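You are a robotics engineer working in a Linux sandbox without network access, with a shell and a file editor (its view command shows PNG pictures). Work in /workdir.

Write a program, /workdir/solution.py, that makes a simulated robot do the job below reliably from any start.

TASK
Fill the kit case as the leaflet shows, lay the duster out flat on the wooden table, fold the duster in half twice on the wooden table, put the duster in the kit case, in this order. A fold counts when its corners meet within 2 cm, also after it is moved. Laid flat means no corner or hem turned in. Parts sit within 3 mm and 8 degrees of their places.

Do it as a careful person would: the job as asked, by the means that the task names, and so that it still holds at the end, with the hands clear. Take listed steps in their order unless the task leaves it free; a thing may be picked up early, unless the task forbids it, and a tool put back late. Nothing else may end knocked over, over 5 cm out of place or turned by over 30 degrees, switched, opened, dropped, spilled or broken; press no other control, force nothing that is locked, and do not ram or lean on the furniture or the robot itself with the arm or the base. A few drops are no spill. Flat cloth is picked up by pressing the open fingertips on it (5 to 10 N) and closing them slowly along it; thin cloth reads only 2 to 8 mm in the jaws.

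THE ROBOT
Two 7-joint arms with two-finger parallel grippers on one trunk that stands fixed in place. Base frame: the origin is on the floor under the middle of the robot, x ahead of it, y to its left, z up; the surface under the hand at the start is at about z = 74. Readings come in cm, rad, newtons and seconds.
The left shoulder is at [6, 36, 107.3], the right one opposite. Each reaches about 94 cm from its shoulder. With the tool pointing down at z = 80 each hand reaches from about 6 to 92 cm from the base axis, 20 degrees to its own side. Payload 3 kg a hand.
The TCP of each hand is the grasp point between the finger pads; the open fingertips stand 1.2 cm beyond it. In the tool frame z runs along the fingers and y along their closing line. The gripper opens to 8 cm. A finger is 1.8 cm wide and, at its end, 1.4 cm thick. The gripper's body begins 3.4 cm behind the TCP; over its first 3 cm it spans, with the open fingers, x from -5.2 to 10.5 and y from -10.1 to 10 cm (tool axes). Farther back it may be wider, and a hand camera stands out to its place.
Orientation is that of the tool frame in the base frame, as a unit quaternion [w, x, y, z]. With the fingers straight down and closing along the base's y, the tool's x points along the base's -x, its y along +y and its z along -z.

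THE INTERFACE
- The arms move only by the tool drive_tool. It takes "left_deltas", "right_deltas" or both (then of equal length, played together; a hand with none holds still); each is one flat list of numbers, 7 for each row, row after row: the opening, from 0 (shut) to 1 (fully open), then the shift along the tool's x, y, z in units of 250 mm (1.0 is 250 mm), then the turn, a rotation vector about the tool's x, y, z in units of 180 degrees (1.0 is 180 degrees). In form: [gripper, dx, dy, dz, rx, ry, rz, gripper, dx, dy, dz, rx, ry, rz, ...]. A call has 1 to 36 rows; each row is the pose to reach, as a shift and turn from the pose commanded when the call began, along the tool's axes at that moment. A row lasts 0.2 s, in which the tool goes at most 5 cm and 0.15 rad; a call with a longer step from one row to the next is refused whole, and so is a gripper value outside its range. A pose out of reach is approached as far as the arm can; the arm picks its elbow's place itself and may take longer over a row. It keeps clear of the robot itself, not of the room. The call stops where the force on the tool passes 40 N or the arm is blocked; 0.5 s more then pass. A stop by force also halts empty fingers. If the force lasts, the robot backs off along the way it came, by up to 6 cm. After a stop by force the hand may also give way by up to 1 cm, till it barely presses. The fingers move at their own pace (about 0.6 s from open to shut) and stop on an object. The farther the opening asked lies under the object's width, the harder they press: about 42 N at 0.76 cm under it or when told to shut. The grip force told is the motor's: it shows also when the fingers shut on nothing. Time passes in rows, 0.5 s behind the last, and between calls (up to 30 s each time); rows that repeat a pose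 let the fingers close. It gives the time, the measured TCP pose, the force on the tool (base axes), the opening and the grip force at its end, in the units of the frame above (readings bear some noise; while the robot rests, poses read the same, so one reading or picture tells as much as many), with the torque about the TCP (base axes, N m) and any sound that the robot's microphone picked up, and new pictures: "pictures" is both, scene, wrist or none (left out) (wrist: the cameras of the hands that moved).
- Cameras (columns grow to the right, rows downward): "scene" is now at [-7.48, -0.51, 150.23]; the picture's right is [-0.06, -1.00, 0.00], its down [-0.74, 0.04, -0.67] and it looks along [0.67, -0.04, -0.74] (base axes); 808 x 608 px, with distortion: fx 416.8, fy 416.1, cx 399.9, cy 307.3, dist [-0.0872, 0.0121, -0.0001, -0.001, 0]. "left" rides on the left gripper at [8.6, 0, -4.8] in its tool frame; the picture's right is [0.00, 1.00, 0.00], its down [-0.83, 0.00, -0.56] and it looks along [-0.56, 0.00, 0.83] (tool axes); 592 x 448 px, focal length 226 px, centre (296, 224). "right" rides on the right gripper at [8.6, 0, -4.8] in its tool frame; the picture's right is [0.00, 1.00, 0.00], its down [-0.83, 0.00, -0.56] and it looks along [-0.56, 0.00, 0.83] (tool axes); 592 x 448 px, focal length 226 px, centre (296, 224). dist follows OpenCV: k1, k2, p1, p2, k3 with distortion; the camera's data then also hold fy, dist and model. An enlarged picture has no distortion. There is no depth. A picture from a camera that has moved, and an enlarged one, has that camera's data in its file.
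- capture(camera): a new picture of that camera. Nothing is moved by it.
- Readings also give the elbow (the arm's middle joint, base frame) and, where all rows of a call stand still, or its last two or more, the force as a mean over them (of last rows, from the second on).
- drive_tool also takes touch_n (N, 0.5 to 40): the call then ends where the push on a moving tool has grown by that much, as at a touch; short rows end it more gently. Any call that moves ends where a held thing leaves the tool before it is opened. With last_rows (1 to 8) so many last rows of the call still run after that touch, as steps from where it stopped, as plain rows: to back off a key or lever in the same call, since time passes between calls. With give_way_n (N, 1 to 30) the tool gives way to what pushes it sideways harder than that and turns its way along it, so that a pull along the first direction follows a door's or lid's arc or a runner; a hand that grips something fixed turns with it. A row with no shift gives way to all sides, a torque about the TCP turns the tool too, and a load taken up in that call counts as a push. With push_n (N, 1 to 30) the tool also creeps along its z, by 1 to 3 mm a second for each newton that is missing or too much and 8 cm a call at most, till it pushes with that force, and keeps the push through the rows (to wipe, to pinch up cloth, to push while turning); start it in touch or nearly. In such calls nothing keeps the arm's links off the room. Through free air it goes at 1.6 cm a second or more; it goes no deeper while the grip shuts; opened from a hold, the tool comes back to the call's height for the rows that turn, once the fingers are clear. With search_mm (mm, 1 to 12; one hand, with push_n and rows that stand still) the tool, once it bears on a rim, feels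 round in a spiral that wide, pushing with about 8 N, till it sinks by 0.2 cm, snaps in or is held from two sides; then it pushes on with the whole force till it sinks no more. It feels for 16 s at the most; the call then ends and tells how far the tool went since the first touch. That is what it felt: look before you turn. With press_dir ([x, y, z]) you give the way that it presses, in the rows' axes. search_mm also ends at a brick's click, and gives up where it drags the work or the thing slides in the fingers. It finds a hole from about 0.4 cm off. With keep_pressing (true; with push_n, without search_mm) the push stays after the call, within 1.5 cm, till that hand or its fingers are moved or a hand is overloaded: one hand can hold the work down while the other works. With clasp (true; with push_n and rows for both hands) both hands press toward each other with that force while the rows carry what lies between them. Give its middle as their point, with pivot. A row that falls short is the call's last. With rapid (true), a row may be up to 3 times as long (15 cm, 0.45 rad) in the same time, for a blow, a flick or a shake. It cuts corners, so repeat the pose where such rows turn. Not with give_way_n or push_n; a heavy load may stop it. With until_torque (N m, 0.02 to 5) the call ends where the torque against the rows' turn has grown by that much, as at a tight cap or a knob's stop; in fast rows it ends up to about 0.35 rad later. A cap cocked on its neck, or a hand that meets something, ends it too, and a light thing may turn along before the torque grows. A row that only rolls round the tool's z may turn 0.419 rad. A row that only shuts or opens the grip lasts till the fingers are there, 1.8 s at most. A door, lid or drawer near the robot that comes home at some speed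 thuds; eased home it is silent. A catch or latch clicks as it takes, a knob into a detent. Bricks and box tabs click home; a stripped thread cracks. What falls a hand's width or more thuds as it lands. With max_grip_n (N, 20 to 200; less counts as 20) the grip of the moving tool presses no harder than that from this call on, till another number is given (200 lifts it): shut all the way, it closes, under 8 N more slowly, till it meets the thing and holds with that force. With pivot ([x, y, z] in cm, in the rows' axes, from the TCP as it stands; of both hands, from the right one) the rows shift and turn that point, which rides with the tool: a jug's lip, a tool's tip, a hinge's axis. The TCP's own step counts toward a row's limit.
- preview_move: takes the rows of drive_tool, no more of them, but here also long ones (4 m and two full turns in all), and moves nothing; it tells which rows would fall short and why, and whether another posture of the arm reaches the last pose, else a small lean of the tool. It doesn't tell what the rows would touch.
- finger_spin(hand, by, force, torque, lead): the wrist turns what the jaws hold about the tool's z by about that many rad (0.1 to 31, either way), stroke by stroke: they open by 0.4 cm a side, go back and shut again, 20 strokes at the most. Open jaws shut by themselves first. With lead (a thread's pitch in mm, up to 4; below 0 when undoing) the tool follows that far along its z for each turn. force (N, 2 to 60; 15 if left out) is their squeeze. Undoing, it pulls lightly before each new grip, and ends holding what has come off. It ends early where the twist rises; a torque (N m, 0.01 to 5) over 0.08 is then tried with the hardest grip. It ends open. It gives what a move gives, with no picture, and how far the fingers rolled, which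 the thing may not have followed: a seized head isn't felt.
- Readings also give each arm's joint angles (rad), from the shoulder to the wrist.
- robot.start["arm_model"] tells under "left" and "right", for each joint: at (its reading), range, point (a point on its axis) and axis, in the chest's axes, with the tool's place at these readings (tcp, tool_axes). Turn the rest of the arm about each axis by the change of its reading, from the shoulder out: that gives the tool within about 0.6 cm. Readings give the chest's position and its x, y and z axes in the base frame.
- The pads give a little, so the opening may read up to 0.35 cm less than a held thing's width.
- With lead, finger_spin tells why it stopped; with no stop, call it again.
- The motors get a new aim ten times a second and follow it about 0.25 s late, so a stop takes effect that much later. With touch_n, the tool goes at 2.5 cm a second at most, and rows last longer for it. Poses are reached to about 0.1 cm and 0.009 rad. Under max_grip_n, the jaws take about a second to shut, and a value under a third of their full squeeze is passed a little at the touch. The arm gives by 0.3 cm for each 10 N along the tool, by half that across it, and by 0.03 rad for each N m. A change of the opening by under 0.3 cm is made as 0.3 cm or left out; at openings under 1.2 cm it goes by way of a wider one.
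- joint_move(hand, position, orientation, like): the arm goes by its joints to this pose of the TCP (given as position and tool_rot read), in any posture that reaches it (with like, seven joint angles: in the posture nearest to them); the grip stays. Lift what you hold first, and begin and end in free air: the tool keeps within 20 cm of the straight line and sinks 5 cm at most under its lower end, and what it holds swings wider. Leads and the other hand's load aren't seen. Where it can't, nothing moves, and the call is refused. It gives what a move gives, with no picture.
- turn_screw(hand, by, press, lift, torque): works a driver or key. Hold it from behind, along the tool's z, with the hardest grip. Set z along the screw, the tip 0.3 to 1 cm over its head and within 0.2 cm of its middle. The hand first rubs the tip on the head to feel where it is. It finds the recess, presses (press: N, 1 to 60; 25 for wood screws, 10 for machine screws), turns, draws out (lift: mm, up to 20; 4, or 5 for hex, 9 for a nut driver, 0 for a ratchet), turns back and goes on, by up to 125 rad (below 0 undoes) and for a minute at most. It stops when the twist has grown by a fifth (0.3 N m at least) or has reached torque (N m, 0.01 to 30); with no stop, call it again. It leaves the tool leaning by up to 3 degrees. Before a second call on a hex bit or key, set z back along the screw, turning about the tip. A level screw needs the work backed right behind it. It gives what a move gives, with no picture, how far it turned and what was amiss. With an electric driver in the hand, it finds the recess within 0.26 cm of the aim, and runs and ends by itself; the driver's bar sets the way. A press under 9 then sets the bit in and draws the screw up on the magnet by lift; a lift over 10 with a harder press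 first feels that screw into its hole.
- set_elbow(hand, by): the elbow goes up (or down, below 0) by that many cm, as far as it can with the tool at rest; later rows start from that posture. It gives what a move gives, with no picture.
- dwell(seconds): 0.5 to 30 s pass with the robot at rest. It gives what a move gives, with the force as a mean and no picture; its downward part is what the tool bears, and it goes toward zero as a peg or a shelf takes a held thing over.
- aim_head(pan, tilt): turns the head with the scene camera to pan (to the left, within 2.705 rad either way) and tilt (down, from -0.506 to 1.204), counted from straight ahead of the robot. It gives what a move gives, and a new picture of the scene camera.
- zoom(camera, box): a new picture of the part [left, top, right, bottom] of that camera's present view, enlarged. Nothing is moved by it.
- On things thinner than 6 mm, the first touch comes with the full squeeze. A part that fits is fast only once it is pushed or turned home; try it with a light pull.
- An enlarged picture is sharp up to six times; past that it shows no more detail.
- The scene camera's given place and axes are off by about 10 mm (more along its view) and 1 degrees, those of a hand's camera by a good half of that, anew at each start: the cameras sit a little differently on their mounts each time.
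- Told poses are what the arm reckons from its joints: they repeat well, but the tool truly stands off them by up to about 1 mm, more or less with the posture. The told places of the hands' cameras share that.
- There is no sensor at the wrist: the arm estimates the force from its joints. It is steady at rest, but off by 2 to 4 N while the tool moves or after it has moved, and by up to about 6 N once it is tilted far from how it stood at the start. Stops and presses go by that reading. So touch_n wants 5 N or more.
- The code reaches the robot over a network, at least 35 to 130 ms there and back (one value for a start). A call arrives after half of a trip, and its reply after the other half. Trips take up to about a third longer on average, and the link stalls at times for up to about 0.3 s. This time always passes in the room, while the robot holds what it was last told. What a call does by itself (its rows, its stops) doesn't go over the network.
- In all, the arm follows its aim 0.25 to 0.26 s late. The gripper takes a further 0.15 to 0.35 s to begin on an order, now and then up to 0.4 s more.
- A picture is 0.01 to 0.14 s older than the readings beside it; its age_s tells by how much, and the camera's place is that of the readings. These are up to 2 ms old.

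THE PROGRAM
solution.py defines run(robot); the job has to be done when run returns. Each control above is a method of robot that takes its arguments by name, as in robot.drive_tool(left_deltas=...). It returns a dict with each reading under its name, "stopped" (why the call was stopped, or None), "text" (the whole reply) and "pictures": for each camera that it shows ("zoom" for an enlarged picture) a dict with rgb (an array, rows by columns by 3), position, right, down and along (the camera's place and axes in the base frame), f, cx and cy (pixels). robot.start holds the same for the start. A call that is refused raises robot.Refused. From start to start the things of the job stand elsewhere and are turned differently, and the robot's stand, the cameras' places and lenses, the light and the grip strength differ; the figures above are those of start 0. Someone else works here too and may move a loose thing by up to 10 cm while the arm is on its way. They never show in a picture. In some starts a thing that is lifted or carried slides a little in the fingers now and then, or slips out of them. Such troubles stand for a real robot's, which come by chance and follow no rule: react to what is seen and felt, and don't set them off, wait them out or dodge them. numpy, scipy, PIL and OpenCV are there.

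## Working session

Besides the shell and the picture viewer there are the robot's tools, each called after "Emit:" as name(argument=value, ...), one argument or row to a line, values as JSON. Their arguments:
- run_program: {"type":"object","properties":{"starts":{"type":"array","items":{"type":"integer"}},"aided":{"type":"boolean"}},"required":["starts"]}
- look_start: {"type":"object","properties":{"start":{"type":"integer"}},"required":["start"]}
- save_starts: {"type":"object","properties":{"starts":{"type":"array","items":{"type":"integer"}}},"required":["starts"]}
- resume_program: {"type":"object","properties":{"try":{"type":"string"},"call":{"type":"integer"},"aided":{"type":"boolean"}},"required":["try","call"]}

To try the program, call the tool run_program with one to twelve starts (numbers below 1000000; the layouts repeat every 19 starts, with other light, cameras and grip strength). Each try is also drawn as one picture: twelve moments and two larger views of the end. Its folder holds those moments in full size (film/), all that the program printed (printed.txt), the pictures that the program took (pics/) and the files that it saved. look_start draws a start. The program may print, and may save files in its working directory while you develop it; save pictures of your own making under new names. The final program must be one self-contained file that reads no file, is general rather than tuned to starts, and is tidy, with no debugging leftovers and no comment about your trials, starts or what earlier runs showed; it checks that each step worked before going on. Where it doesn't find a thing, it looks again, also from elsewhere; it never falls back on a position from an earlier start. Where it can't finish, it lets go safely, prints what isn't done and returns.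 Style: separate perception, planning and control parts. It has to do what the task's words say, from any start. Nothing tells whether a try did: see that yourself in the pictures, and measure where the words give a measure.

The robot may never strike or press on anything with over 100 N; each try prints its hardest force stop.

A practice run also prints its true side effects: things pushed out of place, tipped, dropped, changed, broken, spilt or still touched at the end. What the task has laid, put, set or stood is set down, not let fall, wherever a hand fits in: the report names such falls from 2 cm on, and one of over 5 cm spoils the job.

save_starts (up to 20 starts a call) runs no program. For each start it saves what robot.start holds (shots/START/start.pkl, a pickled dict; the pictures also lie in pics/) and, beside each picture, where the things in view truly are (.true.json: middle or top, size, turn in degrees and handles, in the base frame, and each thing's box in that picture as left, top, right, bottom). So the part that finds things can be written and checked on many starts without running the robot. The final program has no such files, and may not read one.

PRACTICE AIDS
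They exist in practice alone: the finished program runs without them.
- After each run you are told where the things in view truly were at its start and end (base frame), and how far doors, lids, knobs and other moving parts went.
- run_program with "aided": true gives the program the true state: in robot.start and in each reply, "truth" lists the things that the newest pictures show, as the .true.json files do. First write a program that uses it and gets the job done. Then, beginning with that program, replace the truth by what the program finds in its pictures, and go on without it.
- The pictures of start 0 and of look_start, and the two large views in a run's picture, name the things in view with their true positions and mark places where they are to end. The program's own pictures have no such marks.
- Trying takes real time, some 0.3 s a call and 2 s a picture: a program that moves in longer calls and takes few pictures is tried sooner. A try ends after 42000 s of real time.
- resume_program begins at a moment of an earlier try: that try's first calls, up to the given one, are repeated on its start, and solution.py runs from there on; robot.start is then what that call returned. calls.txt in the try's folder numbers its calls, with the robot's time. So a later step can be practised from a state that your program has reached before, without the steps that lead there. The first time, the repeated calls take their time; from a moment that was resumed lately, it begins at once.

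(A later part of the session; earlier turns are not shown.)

```bash
cd /workdir; ls; wc -l src/*.py; cat dev/build.sh; cat dev/full.py
```

```text
__pycache__
dev
log.txt
old
pics
runs
shots
solution.py
src
start0
v
   110 src/a_geometry.py
   120 src/b_pictures.py
   171 src/c_case.py
    83 src/d_table.py
   177 src/e_sheet.py
   213 src/f_parts.py
   205 src/g_room.py
   535 src/h_plan_duster.py
   212 src/i_plan_kit.py
   180 src/k_arms.py
   136 src/m_place.py
   228 src/n_kit.py
   472 src/p_duster.py
    13 src/z_run.py
  2855 total
#!/bin/bash
# build.sh tail.py... : the program's parts plus the harness and an experiment
cd /workdir; cat src/*.py dev/spy.py "$@" > solution.py; python3 -m py_compile solution.py && wc -l solution.py
LIMIT = 2500
class Trial(Logged):
    def look(s, z=TABLE_Z + 0.2):
        if s.arms.readings['time'] > LIMIT and not s.tag.startswith(('fold', 'stow')): raise Unfinished('time')
        return super().look(z)
    def is_stowed(s):
        s.tag = 'stowed'; ok = super().is_stowed(); log('STOWED', ok, s.arms.readings['time']); return ok and not AGAIN
AGAIN = True
real_run = run
KitWork, DusterWork, Workplace = LoggedKit, Trial, LoggedPlace
def run(robot):
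    robot = Spy(robot)
    try: real_run(robot); log('END', robot.time)
    except Exception: log(traceback.format_exc()); print('crashed')
    if SHOTS and any(l.startswith(('TAKE False', 'INSERT False', 'ASIDE', 'PLAN None')) for l in open('log.txt')): keep('shots', dict(shots=SHOTS))
```

```bash
cd /workdir; cat src/p_duster.py
```

```text
class DusterWork:
    """Lays the duster flat, folds it twice and puts it in the case."""
    HOLDING = 0.08                   # the least opening that shows cloth between the pads
    PATIENCE = 9000                  # seconds after which the duster isn't begun anew

    def __init__(self, place):
        self.place, self.arms, self.eyes, self.table = place, place.arms, place.eyes, place.table
        self.planner = DusterPlanner(place.table, place.case)
        self.arms.obstacles = self.planner.obstacles
        self.seen_at = self.table.left - 26
        self.trailing = 0.0          # 1 if the far hem trailed when the duster was last laid, -1 if the near
        self.slack = 0.0             # how much of its length that lay had to leave in wrinkles
        self.side = None             # the side that the hem lay on by which it was last laid
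        self.overhangs = False       # whether so much of it hangs over the table's edge that it may slide off
        self.folded = False          # whether it has been folded since it was last drawn out
        self.gathered = {}           # for each hand, how thick the cloth was that it last kneaded together

    # ---- looking

    def sheet_in(self, picture, z, counts=lambda places: True):
        """The outline at height z of that part of the duster which `counts`."""
        table = self.table
        plan = Plan(picture, (table.front - 5, table.right), (table.back, table.left), z, 0.125)
        plan.seen &= counts(plan.places)
        on_case = np.all(np.abs(self.place.case.local(plan.places)) < CASE_HALF + 1, axis=-1)
        return Sheet(plan, np.where(on_case, 0.3, 0.2))

    def find_case(self):
        """Measures the case anew, since it may have been moved; False if it can't be seen."""
        place = self.place
        place.make_room_for("right")
        found = any(place.remeasure_case(picture, []) for picture in place.case_views())
        self.planner = DusterPlanner(self.table, place.case)
        self.arms.obstacles = self.planner.obstacles
        return found

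    def take_view(self):
        """Takes a hand right above where the duster was seen, and the other aside; returns the first."""
        table = self.table
        hand = "left" if self.seen_at > self.planner.case_side else "right"
        view = pulled_into_reach(hand, Pose((table.front + 15, max(self.seen_at, table.right + 22), 116), 0, 20))
        aside = Pose((table.front + 4, np.clip(view.position[1] - 42, table.right + 20, -25), 110))
        step = {"left": view, "right": aside} if hand == "left" else {"left": self.place.park("left"), "right": view}
        if not self.place.go(step, opening=FULL_OPENING):
            return None
        for tangled in filter(self.arms.is_tangled, HANDS):
            self.arms.untangle(tangled, step[tangled])
        return hand

    def look(self, z=TABLE_Z + 0.2):
        """The duster's outline at height z, seen from right above it."""
        elsewhere = [self.place.case.middle[1], self.planner.lane - 10, self.planner.lane + 30]
        for _ in range(8):
            hand = self.take_view()
            picture = hand and self.eyes.look(hand)
            sheet = picture and self.sheet_in(picture, z)
            if not (sheet and sheet.found):
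                self.seen_at = elsewhere.pop() if elsewhere else self.seen_at
            elif abs(sheet.middle[1] - self.seen_at) > 12:
                self.seen_at = sheet.middle[1]
            else:
                outline = np.c_[sheet.outline, np.full(len(sheet.outline), z)]
                closer = self.sheet_in(self.eyes.enlarge(hand, picture, outline, 2.0), z)
                self.overhangs = np.sum(sheet.outline[:, 0] < self.table.front + 0.3) * OUTLINE_STEP > 12
                return closer if closer.found else sheet
        raise Unfinished("the duster can't be found")

    def see_stack(self, corner, outward, slope):
        """The layers at a corner of the folded duster in a slanting view, or None."""
        for step in self.planner.views(corner, outward * np.sign(slope), abs(slope))[:3]:
            (hand,) = step
            self.place.make_room_for(hand)
            if self.place.go(step, opening=FULL_OPENING):
                picture = self.eyes.enlarge(hand, self.eyes.look(hand), corner[None] - at(outward * 4, 0), 8.0)
                stack = Stack(picture, corner, outward)
                if stack.found:
                    return stack
        return None

    def gap(self, sheet, k, floor=TABLE_Z):
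        """How far the duster's own corners are seen to lie apart at the k-th corner of its outline.

        One that stands up seems to reach farther when it is seen across the duster than from outside.
        """
        corners = sheet.quadrilateral()
        corner, outward = at(corners[k], floor + 0.1), heading(slant_of(corners) + 90 * k - 45)
        outside, across = (self.see_stack(corner, outward, slope) for slope in (-0.7, 1.0))
        spread = outside.spread() if outside else 0.0
        height = (spread + across.outermost[0] - outside.outermost[0]) / 1.7 if outside and across else 0.0
        return max(spread, height - 0.2)

    def is_folded_once(self, sheet):
        return sheet.is_half() and all(self.gap(sheet, k) < 1.9 for k in (2, 3))

    def is_folded_twice(self, sheet):
        return sheet.is_quarter() and self.gap(sheet, 2) < 1.9

    # ---- taking and letting go

    def holds(self, hand):
        return self.arms.opening[hand] == 0 and self.arms.width(hand) > self.HOLDING

    def knead(self, pinches, shares, more=0.0):
        """Presses the fingertips on the cloth, and moves them along it through these shares of their opening."""
        now = self.arms.poses(pinches)
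        rows = [{hand: pose.shifted(pose.axes[:, 1] * 0.03 * (k % 2)) for hand, pose in now.items()}
                for k in range(len(shares))]
        openings = [{hand: pinch.opening * share for hand, pinch in pinches.items()} for share in shares]
        push = max(6.0, *(pinch.push for pinch in pinches.values())) + more
        if not self.arms.press(rows, openings, push, max_grip_n=30):
            self.arms.send([self.arms.poses(pinches)], openings[-1:])

    def sweep_shut(self, hands):
        """Lowers the open fingertips till they touch, and closes them without pressing."""
        for hand in hands:
            self.arms.shift([hand], UP * -1.1, pace=0.12, touch_n=5)
        self.arms.jaws(hands, 0.0, 4, max_grip_n=200)

    def pinch(self, pinches, more=0.0):
        """Pinches the cloth, with so much `more` pressure; False if the hands can't get there."""
        start = {hand: pose.shifted(UP * 0.55) for hand, pose in poses_of(pinches).items()}
        if not self.place.approach(start, {hand: pinch.opening for hand, pinch in pinches.items()}):
            self.planner.refused += poses_of(pinches).items()
            return False
        pressed = {hand: pinch for hand, pinch in pinches.items() if pinch.push or more}
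        if pressed:
            self.knead(pressed, (1, 1, 1, 1, 0.85, 0.7, 0.55, 0.4, 0.2, 0, 0), more)
            self.gathered.update({hand: self.arms.width(hand) for hand in pressed})
        swept = [hand for hand in pinches if hand not in pressed]
        if swept:
            self.sweep_shut(swept)
        self.arms.shift(pinches, UP * 0.6, max_grip_n=200)
        return True

    def take(self, pinches):
        """Pinches up the cloth, once more with a hand that comes up empty; True if all hands hold it."""
        if len(pinches) == 1 and not any(map(self.holds, HANDS)):
            self.place.make_room_for(*pinches)
        if self.pinch(pinches):
            empty = {hand: pinch for hand, pinch in pinches.items() if not self.holds(hand)}
            if not empty or (self.pinch(empty, 3.0) and all(self.holds(hand) for hand in pinches)):
                self.planner.refused = []
                return True
        self.set_down()
        return False

    def release(self, hands, opening=7.0):
        self.arms.jaws(hands, opening)
        self.arms.rise(hands, 82, pace=2.5)

    def carry(self, steps, pace):
        """Takes the duster through steps; if that fails, sets it down."""
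        if all(map(self.holds, steps[0])) and self.arms.move(*steps, pace=pace) and all(map(self.holds, steps[-1])):
            return True
        self.set_down()
        return False

    def set_down(self):
        """Lets the duster go on the table: where it is, if it has hardly left it, else on a free spot."""
        arms, holding = self.arms, [hand for hand in HANDS if self.holds(hand)]
        spot, poses = np.array([self.table.front + 18, self.planner.lane + 5]), arms.poses(holding)
        if holding and not self.overhangs and all(
                pose.position[2] < 83 and self.table.holds(pose.position, 2)
                and pose.position[1] > self.planner.case_side + 3 for pose in poses.values()):
            arms.move(landed(poses), pace=2.0)
        elif len(holding) == 2:
            pair = Pair(poses)
            arms.move(*pair.swing(spot, 92, 92), pair.step(spot, PINCH_Z + 1.5), pace=2.5)
        elif holding:
            self.place.make_room_for(*holding)
            arms.rise(holding, 100)
            arms.move(*({hand: leaned_into_reach(hand, Pose(at(spot, z), WRIST_MIDDLE[hand])) for hand in holding}
                        for z in (105, PINCH_Z + 3)), pace=2.5)
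        self.release(HANDS)
        self.seen_at = spot[1]

    # ---- laying flat

    def drag_out(self, sheet, tips):
        """Hangs the duster from the first tip in reach and draws it along the table.

        Returns where that tip ends, if the duster was drawn out in full.
        """
        if self.folded:              # farther in, the fingers get the top layer alone
            tips = [tip.shifted(tip.inward * 3.5) for tip in tips]
        for hand, tip in itertools.product(HANDS, tips):
            pinches = cheapest(self.planner.pinches(hand, sheet, tip))
            if pinches:
                break
        else:
            raise Unfinished("the duster lies out of reach")
        steps = self.planner.drag(hand)
        up = leaned_into_reach(hand, pinches[0].pose.raised_to(92 if hand == "left" else 112))
        if not (self.take({hand: pinches[0]}) and self.carry([{hand: up}], 3.5) and self.carry(steps[:1], 3.5)
                and self.carry(steps[1:], 2.5)):
            return None
        head = self.arms.pose(hand).position[:2]
        self.release([hand], 4.0)
        self.seen_at, self.trailing, self.side, self.folded = head[1] - 18, 0.0, None, False
        return head if hand == "left" else None

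    def seek_tip(self, hand, expected):
        """The pinch for a tip that may have moved from the expected one; None if the hand can't get there."""
        pose = expected.pose
        site, view = pose.position[:2], pose.shifted(at(heading(pose.yaw) * -3, 0)).raised_to(87)
        if not self.place.go({hand: view}, opening=FULL_OPENING):
            return None
        sheet = self.sheet_in(self.eyes.look(hand), TABLE_Z + 0.2,
                              lambda places: np.linalg.norm(places - site, axis=-1) < 18)
        tips = sheet.found and cheapest((dist(tip.place, site) + tip.angle / 10, tip)
                                        for tip in sheet.tips if dist(tip.place, site) < 13)
        choices = self.planner.pinches(hand, sheet, tips[0], 2.5) if tips else [(0, expected)]
        for pinch in cheapest((cost + abs(wrap(pinch.pose.yaw - pose.yaw)) / 25, pinch) for cost, pinch in choices
                              if abs(wrap(pinch.pose.yaw - pose.yaw)) < 90):
            if self.arms.can_follow([{hand: pinch.pose.raised_to(84)}, {hand: pinch.pose.shifted(UP * 0.55)}]):
                return pinch
        return None

    def take_in_turn(self, plan):
        """Takes the far tip, swings it aside till the other hand has room, and takes the near tip."""
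        far, near, first = plan.far, plan.near, plan.pinches[plan.far]
        if not (self.take({far: first}) and self.carry([{far: first.pose.shifted(UP * 4)}], 3.5)):
            return False
        for held in plan.holds:
            if not self.carry([{far: held[far]}], 3.5):
                return False
            second = self.seek_tip(near, plan.pinches[near])
            if second:
                plan.held = {**held, near: second.pose}
                return self.take({near: second})
        self.set_down()
        return False

    def spread(self, plan):
        arms = self.arms
        if (self.take_in_turn(plan) if plan.in_turn else self.take(plan.pinches)) and self.carry(plan.lift(), 3.5):
            arms.move(plan.stretched(), pace=0.4, touch_n=6)
            if self.carry(plan.lay(Pair(arms.poses()).span - 0.9), 2.0):
                self.release(HANDS)
                self.seen_at, self.trailing, self.slack = plan.lane, -plan.way, plan.slack

    def likely_hems(self, sheet, turn_over):
        """The pairs of tips to lay the duster by, the best first.

        What is turned in at a hem stays so while that hem is held. So the hems take turns, and the
        nearly open duster is turned the same way from one lay to the next: each of them gets to trail.
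        The table's edge wipes its underside alone. Laid by its near hem, it comes to lie the other face up.
        """
        costs = {0: 0.0, 1: 0.2, -1: 0.2, 2: 0.6 if sheet.area < 900 else 3.0}
        if self.side is not None:
            costs[2 if self.side == 2 else 0] += 3.0
        if self.side in (1, -1) and sheet.area > 900:
            costs[-self.side] += 1.0
        if turn_over:
            costs[2] = -2.0
        rated = [(cost + costs[side_of(a, b)], (a, b)) for cost, a, b in hems(sheet) if cost < 1.2]
        return cheapest(choice for choice in rated if choice[0] < 2.2)

    def lay_by_hem(self, sheet, turn_over):
        """Lays the duster by its likeliest hem, after sliding that within good reach; False if there is none."""
        for tips in self.likely_hems(sheet, turn_over)[:4]:
            strokes = self.planner.fetches(sheet, tips)
            if strokes is None:
                continue
            for hand, press, shift in filter(None, strokes):
                self.stroke({hand: press}, {hand: shift})
            if any(strokes):
                sheet = self.look()
                tips = [sheet.tip_near(tip.place + (stroke[2][:2] if stroke else 0)) for tip, stroke in zip(tips, strokes)]
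            plan = dist(*(tip.place for tip in tips)) > 15 and (
                self.planner.spread(sheet, *tips, True, 0.0) or self.planner.spread(sheet, *tips, True))
            if plan:
                self.spread(plan)
                self.side = side_of(*tips)
            return True
        return False

    def stroke(self, presses, shifts, turn=0.0):
        """Presses fingertips on the cloth, and slides and turns them with it."""
        if len(presses) == 1:
            self.place.make_room_for(*presses)
        openings = {hand: press.opening for hand, press in presses.items()}
        if self.place.approach({hand: pose.shifted(UP * 0.45) for hand, pose in poses_of(presses).items()}, openings, 81):
            now, longest = self.arms.poses(presses), max(map(np.linalg.norm, shifts.values()))
            shares = np.r_[np.zeros(6), np.linspace(0, 1, min(3 + int(max(longest / 0.7, abs(turn) / 2)), 30)), 1]
            rows = [{hand: pose.shifted(shifts[hand] * share).turned(UP, turn * share) for hand, pose in now.items()}
                    for share in shares]
            self.arms.press(rows, [openings] * len(rows), max(press.push for press in presses.values()))
            self.arms.rise(presses, 81, pace=2.0)

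    def smooth(self, sheet):
        """Draws the corners of a nearly flat duster out, two at a time."""
        for presses, shifts in self.planner.smoothing(sheet):
            self.stroke(presses, shifts)
        self.trailing = 0.0

    def open_kite(self, sheet, head):
        """Lays the duster by the tip that it was drawn out by, and a point of its flank; False if it can't."""
        tip = sheet.tip_near(head)
        plan = self.planner.spread(sheet, tip, kite_flank(sheet, tip), False)
        if plan:
            self.spread(plan)
        return bool(plan)

    def is_slack(self, sheet, before):
        """Whether smoothing is worth while, after it gave these areas."""
        least = min(before[-1] + 15, 1060) if before else 930 - 30 * self.slack
        return len(before) < 2 and sheet.area > least and sheet.bluntness() < 2.2

    def lay_flat(self):
        """Draws the duster out, lays it by its hems and smooths it; returns the plan for its first fold."""
        head, best, idle, near, smoothed, may_turn = None, 700.0, 3, 0, [], True
        while self.arms.readings["time"] < self.PATIENCE:
            sheet = self.look()
            near += sheet.area > 1030
            if sheet.area > 1060 and sheet.shortfall() < min(0.5 + 0.025 * near, 0.65):
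                plan = self.planner.first_fold(sheet.quadrilateral(), self.trailing)
                if plan:
                    return plan
            if self.is_slack(sheet, smoothed):
                self.smooth(sheet)
                smoothed.append(sheet.area)
                continue
            best, idle = (sheet.area, 0) if sheet.area > best + 40 else (best, idle + 1)
            smoothed, self.slack = [], 0.0
            if head is not None:
                laid = self.open_kite(sheet, head)
            elif may_turn and idle >= 4 and sheet.area > 1030:
                laid, best, may_turn = self.lay_by_hem(sheet, True), 0.0, False
            else:
                laid = sheet.area > 300 and idle < (5 if sheet.area > 800 else 3) and self.lay_by_hem(sheet, False)
            tips = likely_corners(sheet)[:4] + [sheet.tip_at(sheet.outline[:, 0].argmin())]
            if head is not None:
                tips.sort(key=lambda tip: -dist(tip.place, head))
            head = None
            if not laid:
                head, best, may_turn = self.drag_out(sheet, tips), 0.0, True
        raise Unfinished("the duster won't lie flat and neat")

    # ---- folding

    def slide_to_edge(self, sheet, plan_slide, offset):
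        """Draws the folded duster along the table till a corner overhangs; returns its corners then, or None."""
        for leeway in (0.6, 0.6, 0.8, 1.2):
            corners = sheet.folded_corners()
            slide = plan_slide(corners, offset, leeway)
            if not slide:
                return corners if slide is None else None
            self.stroke(*slide)
            sheet = self.look()
        return None

    def take_at_edge(self, is_neat, plan_slide, take):
        """Slides the duster to the table's edge if it is neatly folded, and takes it; returns the plan, or None."""
        for attempt, offset in enumerate(np.array([(0, 0), (-0.5, 2.5)])):
            sheet = self.look()
            corners = self.slide_to_edge(sheet, plan_slide, offset) if attempt or is_neat(sheet) else None
            plan = None if corners is None else take(corners)
            if plan or corners is None:
                return plan
        return None

    def scoop(self, plan):
        """Closes the jaws on an overhanging corner; False if the hand can't get there."""
        arms, (above, *way) = self.arms, plan.way_in()
        self.place.make_room_for(plan.hand)
        if not (self.place.go(above, opening=FULL_OPENING) and arms.can_reach(way)):
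            return False
        if arms.move(way[0], pace=0.5, touch_n=10) and arms.move(*way[1:], pace=0.7):
            arms.play(plan.closing())
            return True
        arms.move(way[0], above, pace=1.5)
        return False

    def grips(self, hand, layers):
        """Whether so many layers of cloth lie flat between the pads."""
        return abs(self.arms.width(hand) - 0.05 - 0.0975 * layers) < 0.06

    def take_middle(self, plan):
        """Pinches both ends of the middle line, and once more where the cloth comes up in more than one ridge."""
        if not self.take(plan.pinches):
            return False
        crooked = {hand: pinch for hand, pinch in plan.pinches.items() if self.gathered[hand] > 0.325}
        if not crooked:
            return True
        self.knead(crooked, (0, 0, 0, 0, 0.2, 0.4, 0.55, 0.7, 0.85, 1, 1.1, 1.1))
        return self.take({hand: pinch.shifted(at(heading(pinch.pose.yaw) * -0.5, 0)) for hand, pinch in crooked.items()})

    def first_fold(self, plan):
        """Lays the flat duster down doubled, and pushes its crease over."""
        self.trailing, self.side, self.folded = 0.0, None, True
        if self.take_middle(plan) and self.carry(plan.lift(), 2.2) and self.carry(plan.lay(), 1.6):
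            self.arms.play(plan.push_over())
            self.seen_at = plan.centre[1]

    def take_end(self, corners):
        """Takes the right end of the duster, folded once, in both hands; returns the plan for it, or None."""
        plan = next((plan for plan in self.planner.turnovers(corners) if self.scoop(plan.scoop)), None)
        if plan is None:
            return None
        if self.grips("left", 2) and any(self.pinch({"right": plan.pinch}, more) and self.holds("right")
                                         for more in (0, 3)):
            return plan
        self.release(["right"])
        self.arms.play(plan.scoop.undoing())
        return None

    def aim(self, plan):
        """Looks where the end that stays lies now; False if it isn't there."""
        end = np.array([at(corner - plan.along * back, TABLE_Z) for corner in (plan.near, plan.far) for back in (0, 8)])
        sheet = self.sheet_in(self.eyes.enlarge("left", self.eyes.look("left"), end, 4.0), TABLE_Z + 0.3,
                              lambda places: (plan.near - places) @ plan.along < 9)
        if not sheet.found:
            return False
        _, far, near, _ = sheet.quadrilateral()
        if dist(near, plan.near) > 5 or abs(dist(near, far) - HALF_FOLD) > 2:
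            return False
        plan.aim_at(near, near + unit(far - near) * HALF_FOLD)
        return True

    def second_fold(self):
        """Carries one end of the duster, folded once, over on to the other; True if it gets there."""
        plan = self.take_at_edge(self.is_folded_once, self.planner.slide_half, self.take_end)
        if not (plan and self.carry(plan.rise(), 1.6)):
            return False
        if not self.aim(plan):
            self.set_down()
            return False
        if not self.carry(plan.fall(), 1.2):
            return False
        self.arms.play(plan.letting_go("right"))
        self.place.make_room_for("left")
        self.arms.play(plan.letting_go("left"))
        self.seen_at = plan.near[1] - 9
        return True

    # ---- putting it away

    def take_corners(self, corners):
        """Takes the duster, folded twice, by its four corners; returns the plan for it, or None."""
        self.find_case()
        plan = next(filter(self.scoop, self.planner.scoops(corners)), None)
        if plan is None or self.grips("right", 4):
            return plan
        self.arms.play(plan.undoing())
        return None

    def stow(self):
        """Lays the folded duster in the tray; True if it gets there."""
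        plan = self.take_at_edge(self.is_folded_twice, self.planner.slide_quarter, self.take_corners)
        if plan is None:
            return False
        over, *lay = self.planner.stow(plan)
        if not (self.carry(plan.lift() + [over], 2.0) and self.carry(lay, 1.4)):
            return False
        return self.arms.play(self.planner.leave(plan))

    def is_stowed(self):
        self.find_case()
        self.seen_at = self.place.case.middle[1]
        sheet = self.look(TRAY_Z + 0.4)
        return self.planner.is_stowed(sheet) and self.gap(sheet, 2, TRAY_Z) < 2.3

    def run(self):
        """Goes through the steps, and begins anew from the flat duster where one of them goes wrong."""
        while True:
            self.find_case()
            self.first_fold(self.lay_flat())
            if self.second_fold() and self.stow() and self.is_stowed():
                return
```

```bash
cd /workdir; cat src/k_arms.py src/m_place.py src/z_run.py; cat dev/t_force.py
```

```text
# =====================================================================================
# Control
# =====================================================================================

class Unfinished(Exception):
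    """A part of the job can't be done."""


class Arms:
    """Moves the hands through steps in the base frame and keeps the latest readings."""
    ROWS, ROW_TURN = 36, 7.2

    def __init__(self, robot):
        self.robot = robot
        self.readings = dict(robot.start)
        self.opening = {hand: self.width(hand) for hand in HANDS}
        self.obstacles = []
        self.stopped = None

    def pose(self, hand):
        return unwound(hand, Pose.read(self.readings, hand))

    def poses(self, hands=HANDS):
        return {hand: self.pose(hand) for hand in hands}

    def width(self, hand):
        return self.readings[hand + "_gripper_width"]

    def force(self, hand):
        return np.array(self.readings[hand + "_ft_force"])

    def is_at(self, step):
        return all(dist(self.pose(hand).position, pose.position) < 1.2
                   and np.linalg.norm(turn_between(self.pose(hand).axes, pose.axes)) < 0.06
                   for hand, pose in step.items())

    def deltas(self, rows, openings):
        """The robot's form of steps, each with an opening for every hand."""
        deltas = {}
        for hand, now in self.poses(rows[0]).items():
            turn, deltas[hand + "_deltas"] = np.zeros(3), []
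            for row, opening in zip(rows, openings):
                turn = continued(turn, turn_between(now.axes, row[hand].axes))
                deltas[hand + "_deltas"] += map(float, (
                    np.clip(opening[hand] / FULL_OPENING, 0, 1),
                    *(row[hand].position - now.position) @ now.axes / 25, *turn / np.pi))
        return deltas

    def send(self, rows, openings, **options):
        """Drives through short steps in one call; True unless it is stopped."""
        try:
            self.readings.update(self.robot.drive_tool(pictures="none", **self.deltas(rows, openings), **options))
        except self.robot.Refused as refusal:
            self.stopped = f"refused: {refusal}"
            return False
        self.opening.update(openings[-1])
        self.stopped = self.readings["stopped"]
        return not self.stopped

    def press(self, rows, openings, push, **options):
        """Drives through short steps with the fingertips pressed down; True unless that is stopped."""
        down = np.mean([-UP @ pose.axes for pose in rows[0].values()], axis=0)
        return self.send(rows, openings, push_n=push, press_dir=down.tolist(), **options)

    def move(self, *steps, pace=4.5, opening=None, **options):
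        """Takes the hands through steps, `pace` cm a row; True if they arrive.

        The jaws go to `opening`, which may be a dict with a value for each hand.
        """
        hands = [hand for hand in HANDS if any(hand in step for step in steps)]
        for hand in hands:
            self.lift_elbow(hand)
        grip = {hand: self.opening[hand] if opening is None else opening for hand in hands}
        if isinstance(opening, dict):
            grip = {hand: opening[hand] for hand in hands}
        rows = interpolated(self.poses(hands), steps, pace, self.ROW_TURN)
        return all(self.follow(rows[first:first + self.ROWS], grip, options) for first in range(0, len(rows), self.ROWS))

    def follow(self, rows, grip, options):
        """Drives through short steps, and takes them up once more where an arm that touches nothing balks."""
        if not self.send(rows, [grip] * len(rows), **options):
            if "blocked" not in self.stopped or any(np.linalg.norm(self.force(hand)) > 10 for hand in grip):
                return False
            now = self.poses(grip)
            reached = np.argmin([sum(dist(row[hand].position, now[hand].position) for hand in grip) for row in rows])
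            rest = interpolated(now, rows[reached:], 4.5, self.ROW_TURN)[:self.ROWS]
            if not self.send(rest, [grip] * len(rest), **options):
                return False
        return self.is_at(rows[-1])

    def play(self, rows):
        """Drives through (step, opening) rows that lie close together; True unless that is stopped."""
        steps, openings = [self.poses(rows[0][0])], []
        for step, opening in rows:
            fine = interpolated(steps[-1], [step], 4.5, self.ROW_TURN)
            steps, openings = steps + fine, openings + [dict.fromkeys(step, opening)] * len(fine)
        return all(self.send(steps[1:][first:first + self.ROWS], openings[first:first + self.ROWS])
                   for first in range(0, len(openings), self.ROWS))

    def can_reach(self, steps):
        """Whether the robot can take the way through these steps."""
        rows = interpolated(self.poses(), steps, 40.0, 70.0)[:self.ROWS]
        try:
            reply = self.robot.preview_move(**self.deltas(rows, [self.opening] * len(rows)))
        except self.robot.Refused:
            return False
        return "fall short" not in reply["text"]

    def can_follow(self, steps):
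        """Whether the way through these steps is clear of the room, and the robot can take it."""
        moving = {hand for step in steps for hand in step}
        return all(arms_gap(step) > 0.5 and min(clearance(self.obstacles, step[hand], 0.0) for hand in moving) > 0.2
                   for step in interpolated(self.poses(), steps, 3.0, 10.0)[1:]) and self.can_reach(steps)

    def travel(self, goal, onward=(), opening=None):
        """Takes hands through free air to a step, one first if need be, provided they can go onward."""
        routes = [[goal]] + [[{hand: goal[hand]}, goal] for hand in goal if len(goal) > 1]
        route = next((route for route in routes if self.can_follow([*route, *onward])), None)
        return route is not None and self.move(*route, opening=opening)

    def lift_elbow(self, hand):
        """Brings an elbow back up that has wandered aside, so that it stays clear of the room."""
        pose = self.pose(hand)
        aside = perp(unit((pose.place([0, 0, -20.7]) - SHOULDER[hand])[:2]))
        if pose.position[2] > 81 and abs((self.readings[hand + "_elbow"] - SHOULDER[hand])[:2] @ aside) > 9:
            with contextlib.suppress(self.robot.Refused):
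                self.readings.update(self.robot.set_elbow(hand=hand, by=20))

    def is_tangled(self, hand):
        """Whether the upper arm or the forearm has rolled far from where it is with the elbow up."""
        joints = self.readings[hand + "_joint angles"]
        return max(abs(joints[2]), abs(joints[4])) > 1.2

    def untangle(self, hand, pose):
        """Takes an arm by its joints to a pose, with the elbow up and the wrist unwound."""
        azimuth = np.radians(bearing(pose.position - SHOULDER[hand])) * -SIDE[hand]
        roll = azimuth + np.radians(unwound(hand, pose).yaw) * SIDE[hand]
        x, y, z, w = Rotation.from_matrix(pose.axes).as_quat()
        with contextlib.suppress(self.robot.Refused):
            self.readings.update(self.robot.joint_move(
                hand=hand, position=pose.position.tolist(), orientation=[w, x, y, z],
                like=[azimuth, -0.5, 0.0, 2.5, 0.0, 1.1, roll]))

    def jaws(self, hands, opening, rows=1, **options):
        """Opens or shuts the fingers, evenly over so many rows."""
        return self.send([self.poses(hands)] * rows,
                         [{hand: self.opening[hand] + (opening - self.opening[hand]) * (k + 1) / rows
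                           for hand in hands} for k in range(rows)], **options)

    def shift(self, hands, shift, **options):
        return self.move({hand: self.pose(hand).shifted(shift) for hand in hands}, **options)

    def rise(self, hands, z, **options):
        """Lifts those hands straight up that are lower than z."""
        low = {hand: leaned_into_reach(hand, pose.raised_to(z)) for hand, pose in self.poses(hands).items()
               if pose.position[2] < z - 0.5}
        return not low or self.move(low, **options)


class Eyes:
    """Takes pictures with the hands' cameras, corrected for their mounts and colour casts."""

    def __init__(self, robot):
        self.robot = robot
        self.mount = {hand: np.zeros(6) for hand in HANDS}
        self.gains = {}

    def corrected(self, hand, data):
        picture = Picture.read(data).remounted(self.mount[hand])
        return picture.tinted(self.gains.setdefault(hand, wood_gains(picture)))

    def look(self, hand):
        return self.corrected(hand, self.robot.capture(camera=hand)["pictures"][hand])

    def enlarge(self, hand, picture, points, margin):
        """An enlarged picture of the points and their surroundings, which the present `picture` shows."""
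        around = np.vstack([points + at(heading(angle) * margin * 1.4, 0) for angle in range(45, 360, 90)])
        return self.corrected(hand, self.robot.zoom(camera=hand, box=picture.box_round(around))["pictures"]["zoom"])


class Workplace:
    """The robot at its table: surveys it, and takes the hands about it."""
    LOOKOUTS = ((40, -34), (52, -18), (50, -48))
    RACK_VIEWS = {"right": ((-4, 2, 94, 0, 10), (-6, -2, 100, 70, 10), (-6, 3, 100, -80, 10)),
                  "left": ((-12, 20, 104, -30, 0), (-8, 24, 108, -90, 0), (-6, 24, 104, -140, 0))}
    CASE_VIEWS = ((6, -6, -90), (-3, -11, 0), (16, -6, -60), (-3, 16, 0), (-12, 0, -90))

    def __init__(self, robot):
        self.arms, self.eyes = Arms(robot), Eyes(robot)
        self.case = self.table = None

    # ---- getting about

    def park(self, hand):
        """A pose in which a hand is out of the other's way and view."""
        if hand == "left":
            return Pose((34, 42, 112))
        return Pose((28, -42 if self.case is None else self.case.middle[1] - 13, 114))

    def make_room_for(self, hand):
        other = HANDS[1 - HANDS.index(hand)]
        if not self.arms.is_at({other: self.park(other)}):
            self.go({other: self.park(other)})

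    def go(self, goal, onward=(), opening=None):
        """Takes hands to a step by a free way: directly, from above, or from their parking places."""
        arms = self.arms
        over = {hand: leaned_into_reach(hand, pose.raised_to(max(pose.position[2], 104)))
                for hand, pose in goal.items()}
        arms.rise(goal, min(88, *(pose.position[2] for pose in goal.values())))
        if arms.travel(goal, onward, opening):
            return True
        for retreat in (False, True):
            arms.rise(goal, 104)
            for hand in goal if retreat else ():
                arms.travel({hand: self.park(hand)})
                arms.untangle(hand, self.park(hand))
            if arms.travel(over, [goal, *onward], opening) and arms.move(goal):
                return True
        return False

    def approach(self, step, opening, height=84):
        """Takes open hands down on a step from above."""
        above, near = ({hand: pose.raised_to(z(pose)) for hand, pose in step.items()}
                       for z in (lambda pose: height, lambda pose: pose.position[2] + 2.5))
        return (self.go(above, [step], opening) and self.arms.move(near, pace=3.0)
                and self.arms.move(step, pace=1.3))

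    def hop(self, goal, opening=None):
        """Takes the right hand over the things on the table to a pose; True if it arrives."""
        start, middle = self.arms.pose("right"), self.case.place([-3, -4])
        for height in (94, 104):
            up, down = ([leaned_into_reach("right", higher) for higher in climb(
                self.table, pose, height - pose.position[2]) if pose.position[2] < height] for pose in (start, goal))
            leaving, coming = (leaned_into_reach("right", pose.moved_to(at(middle, height))) for pose in (start, goal))
            for first, detour in itertools.product((up, []), ([], [leaving], [coming], [leaving, coming])):
                steps = [{"right": pose} for pose in (*first, *detour, *down[::-1], goal)]
                if self.arms.can_follow(steps):
                    return self.arms.move(*steps, opening=opening)
        return False

    def stand_clear(self):
        """Sets down by touch what a hand may still hold, and takes both hands up."""
        arms = self.arms
        for hand in HANDS:
            if arms.opening[hand] == 0 and arms.width(hand) > 0.08:
                arms.move({hand: resting(arms.pose(hand), FULL_OPENING, TABLE_Z + 0.5)}, pace=0.5, touch_n=6)
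                arms.jaws([hand], min(arms.width(hand) + 2.5, FULL_OPENING))
        arms.rise(HANDS, 96, pace=2.0)

    # ---- surveying

    def case_views(self):
        """Pictures of the case and its surroundings, from one side after another."""
        for x, y, yaw in self.CASE_VIEWS:
            if self.hop(pulled_into_reach("right", Pose(self.case.place([x, y], 109), yaw, 5)), FULL_OPENING):
                yield self.eyes.look("right")

    def remeasure_case(self, picture, empty):
        """Takes up the place of the case from a picture; False if that doesn't show it."""
        rough, match = match_outline(picture.above_fingers(), self.case)
        case = match > 0.55 and refine_case(self.eyes.enlarge("right", picture, rough.rack_corners(), 1.0), rough, empty)
        self.case = case or self.case
        return bool(case)

    def find_case(self):
        for x, y in self.LOOKOUTS:
            self.go({"left": self.park("left"), "right": Pose((x, y, 114))})
            case, match = match_rack(self.eyes.look("right"), (x - 5, y - 41), (x + 60, y + 34),
                                     0.25, range(-30, 31, 5))
            if match > 0.7:
                return case
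        raise Unfinished("the kit case can't be found")

    def overview(self):
        """Pictures of the whole table from both hands."""
        x, y = self.case.middle
        self.go({"left": Pose((x - 3, y + 45, 116), 0, 5),
                 "right": pulled_into_reach("right", Pose((x, y + 3, 112), 0, 10))})
        return {hand: self.eyes.look(hand) for hand in HANDS}

    def rack_views(self, hand):
        """Traced pictures of the empty rack from several sides."""
        views = []
        self.make_room_for(hand)
        for x, y, z, yaw, pitch in self.RACK_VIEWS[hand]:
            pose = Pose(self.case.place([ROW_X + x, y], z), yaw, pitch)
            self.arms.move({hand: pulled_into_reach(hand, pose)})
            views.append(self.rack_view(hand, self.eyes.look(hand)))
        return views

    def rack_view(self, hand, picture):
        picture = self.eyes.enlarge(hand, picture, self.case.rack_corners(), 2.0)
        return picture, trace_rack(picture, self.case)

    def survey(self):
        """Finds the case and the table, and how the cameras sit on the hands."""
        for _ in range(3):
            self.eyes.mount = {hand: np.zeros(6) for hand in HANDS}
            self.case = self.find_case()
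            overview = self.overview()
            views = {"right": [self.rack_view("right", overview["right"])] + self.rack_views("right"),
                     "left": self.rack_views("left")}
            views = {hand: [view for view in views[hand] if view[1]] for hand in HANDS}
            if len(views["right"]) < 3 or len(views["left"]) < 2:
                continue
            right, self.case, misfit = calibrate(views["right"], self.case)
            left, _, other_misfit = calibrate(views["left"], self.case, fixed=True)
            self.eyes.mount = {"left": left, "right": right}
            self.table = Table([overview[hand].remounted(self.eyes.mount[hand]) for hand in HANDS])
            if self.table.found and max(misfit, other_misfit) < 0.04:
                self.arms.obstacles = fixtures(self.table) + case_solids(self.case)
                return
        raise Unfinished("the table and the case can't be measured")


def run(robot):
    place = Workplace(robot)
    jobs = {"filling the kit case": KitWork, "folding the duster and putting it in the case": DusterWork}
    try:
        place.survey()
        for name, work in list(jobs.items()):
            work(place).run()
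            del jobs[name]
    except (Unfinished, robot.Refused) as trouble:
        print(f"Not done: {', '.join(jobs)} ({trouble}).")
    place.stand_clear()
import glob,re,sys,numpy as np,collections
A=[];C=collections.defaultdict(list)
for d in sorted(sum((glob.glob(f'runs/{r}_*') for r in sys.argv[1].split(',')),[])):
    for l in open(d+'/log.txt'):
        m=re.search(r'STOP in row (\d+) \((\w+) hand\): the force on the tool passed its limit at (\d+)',l)
        H={h:(np.array(p.split(),float),np.array(a.split(),float),float(w)) for h,p,a,w in re.findall(r' ([lr]) \[([^\]]*)\] a=\[([^\]]*)\] F=\[[^\]]*\] w=([\d.]+)',l)}
        if "'push_n': 6.0" in l and 'max_grip' not in l:
            for h,(p,a,w) in H.items():
                r=np.hypot(p[0]-6,p[1]-(36 if h=='l' else -36)); C[int(r//3*3),int(round(abs(a[1])/8))*8].append(bool(m) and m[2][0]==h)
        if m and int(m[3])>=50:
            p,a,w=H[m[2][0]]; print(d[5:],l.split()[0],m[3],'N row',m[1],l.split()[2],re.search(r"\{[^,}]*|  ",l[15:])[0],m[2],p,a,w,'r %.0f'%np.hypot(p[0]-6,p[1]-(36 if m[2]=='left' else -36)))
for k in sorted(C):
    if k[0]<45: print(k,sum(C[k]),len(C[k]),end=' | ')
```

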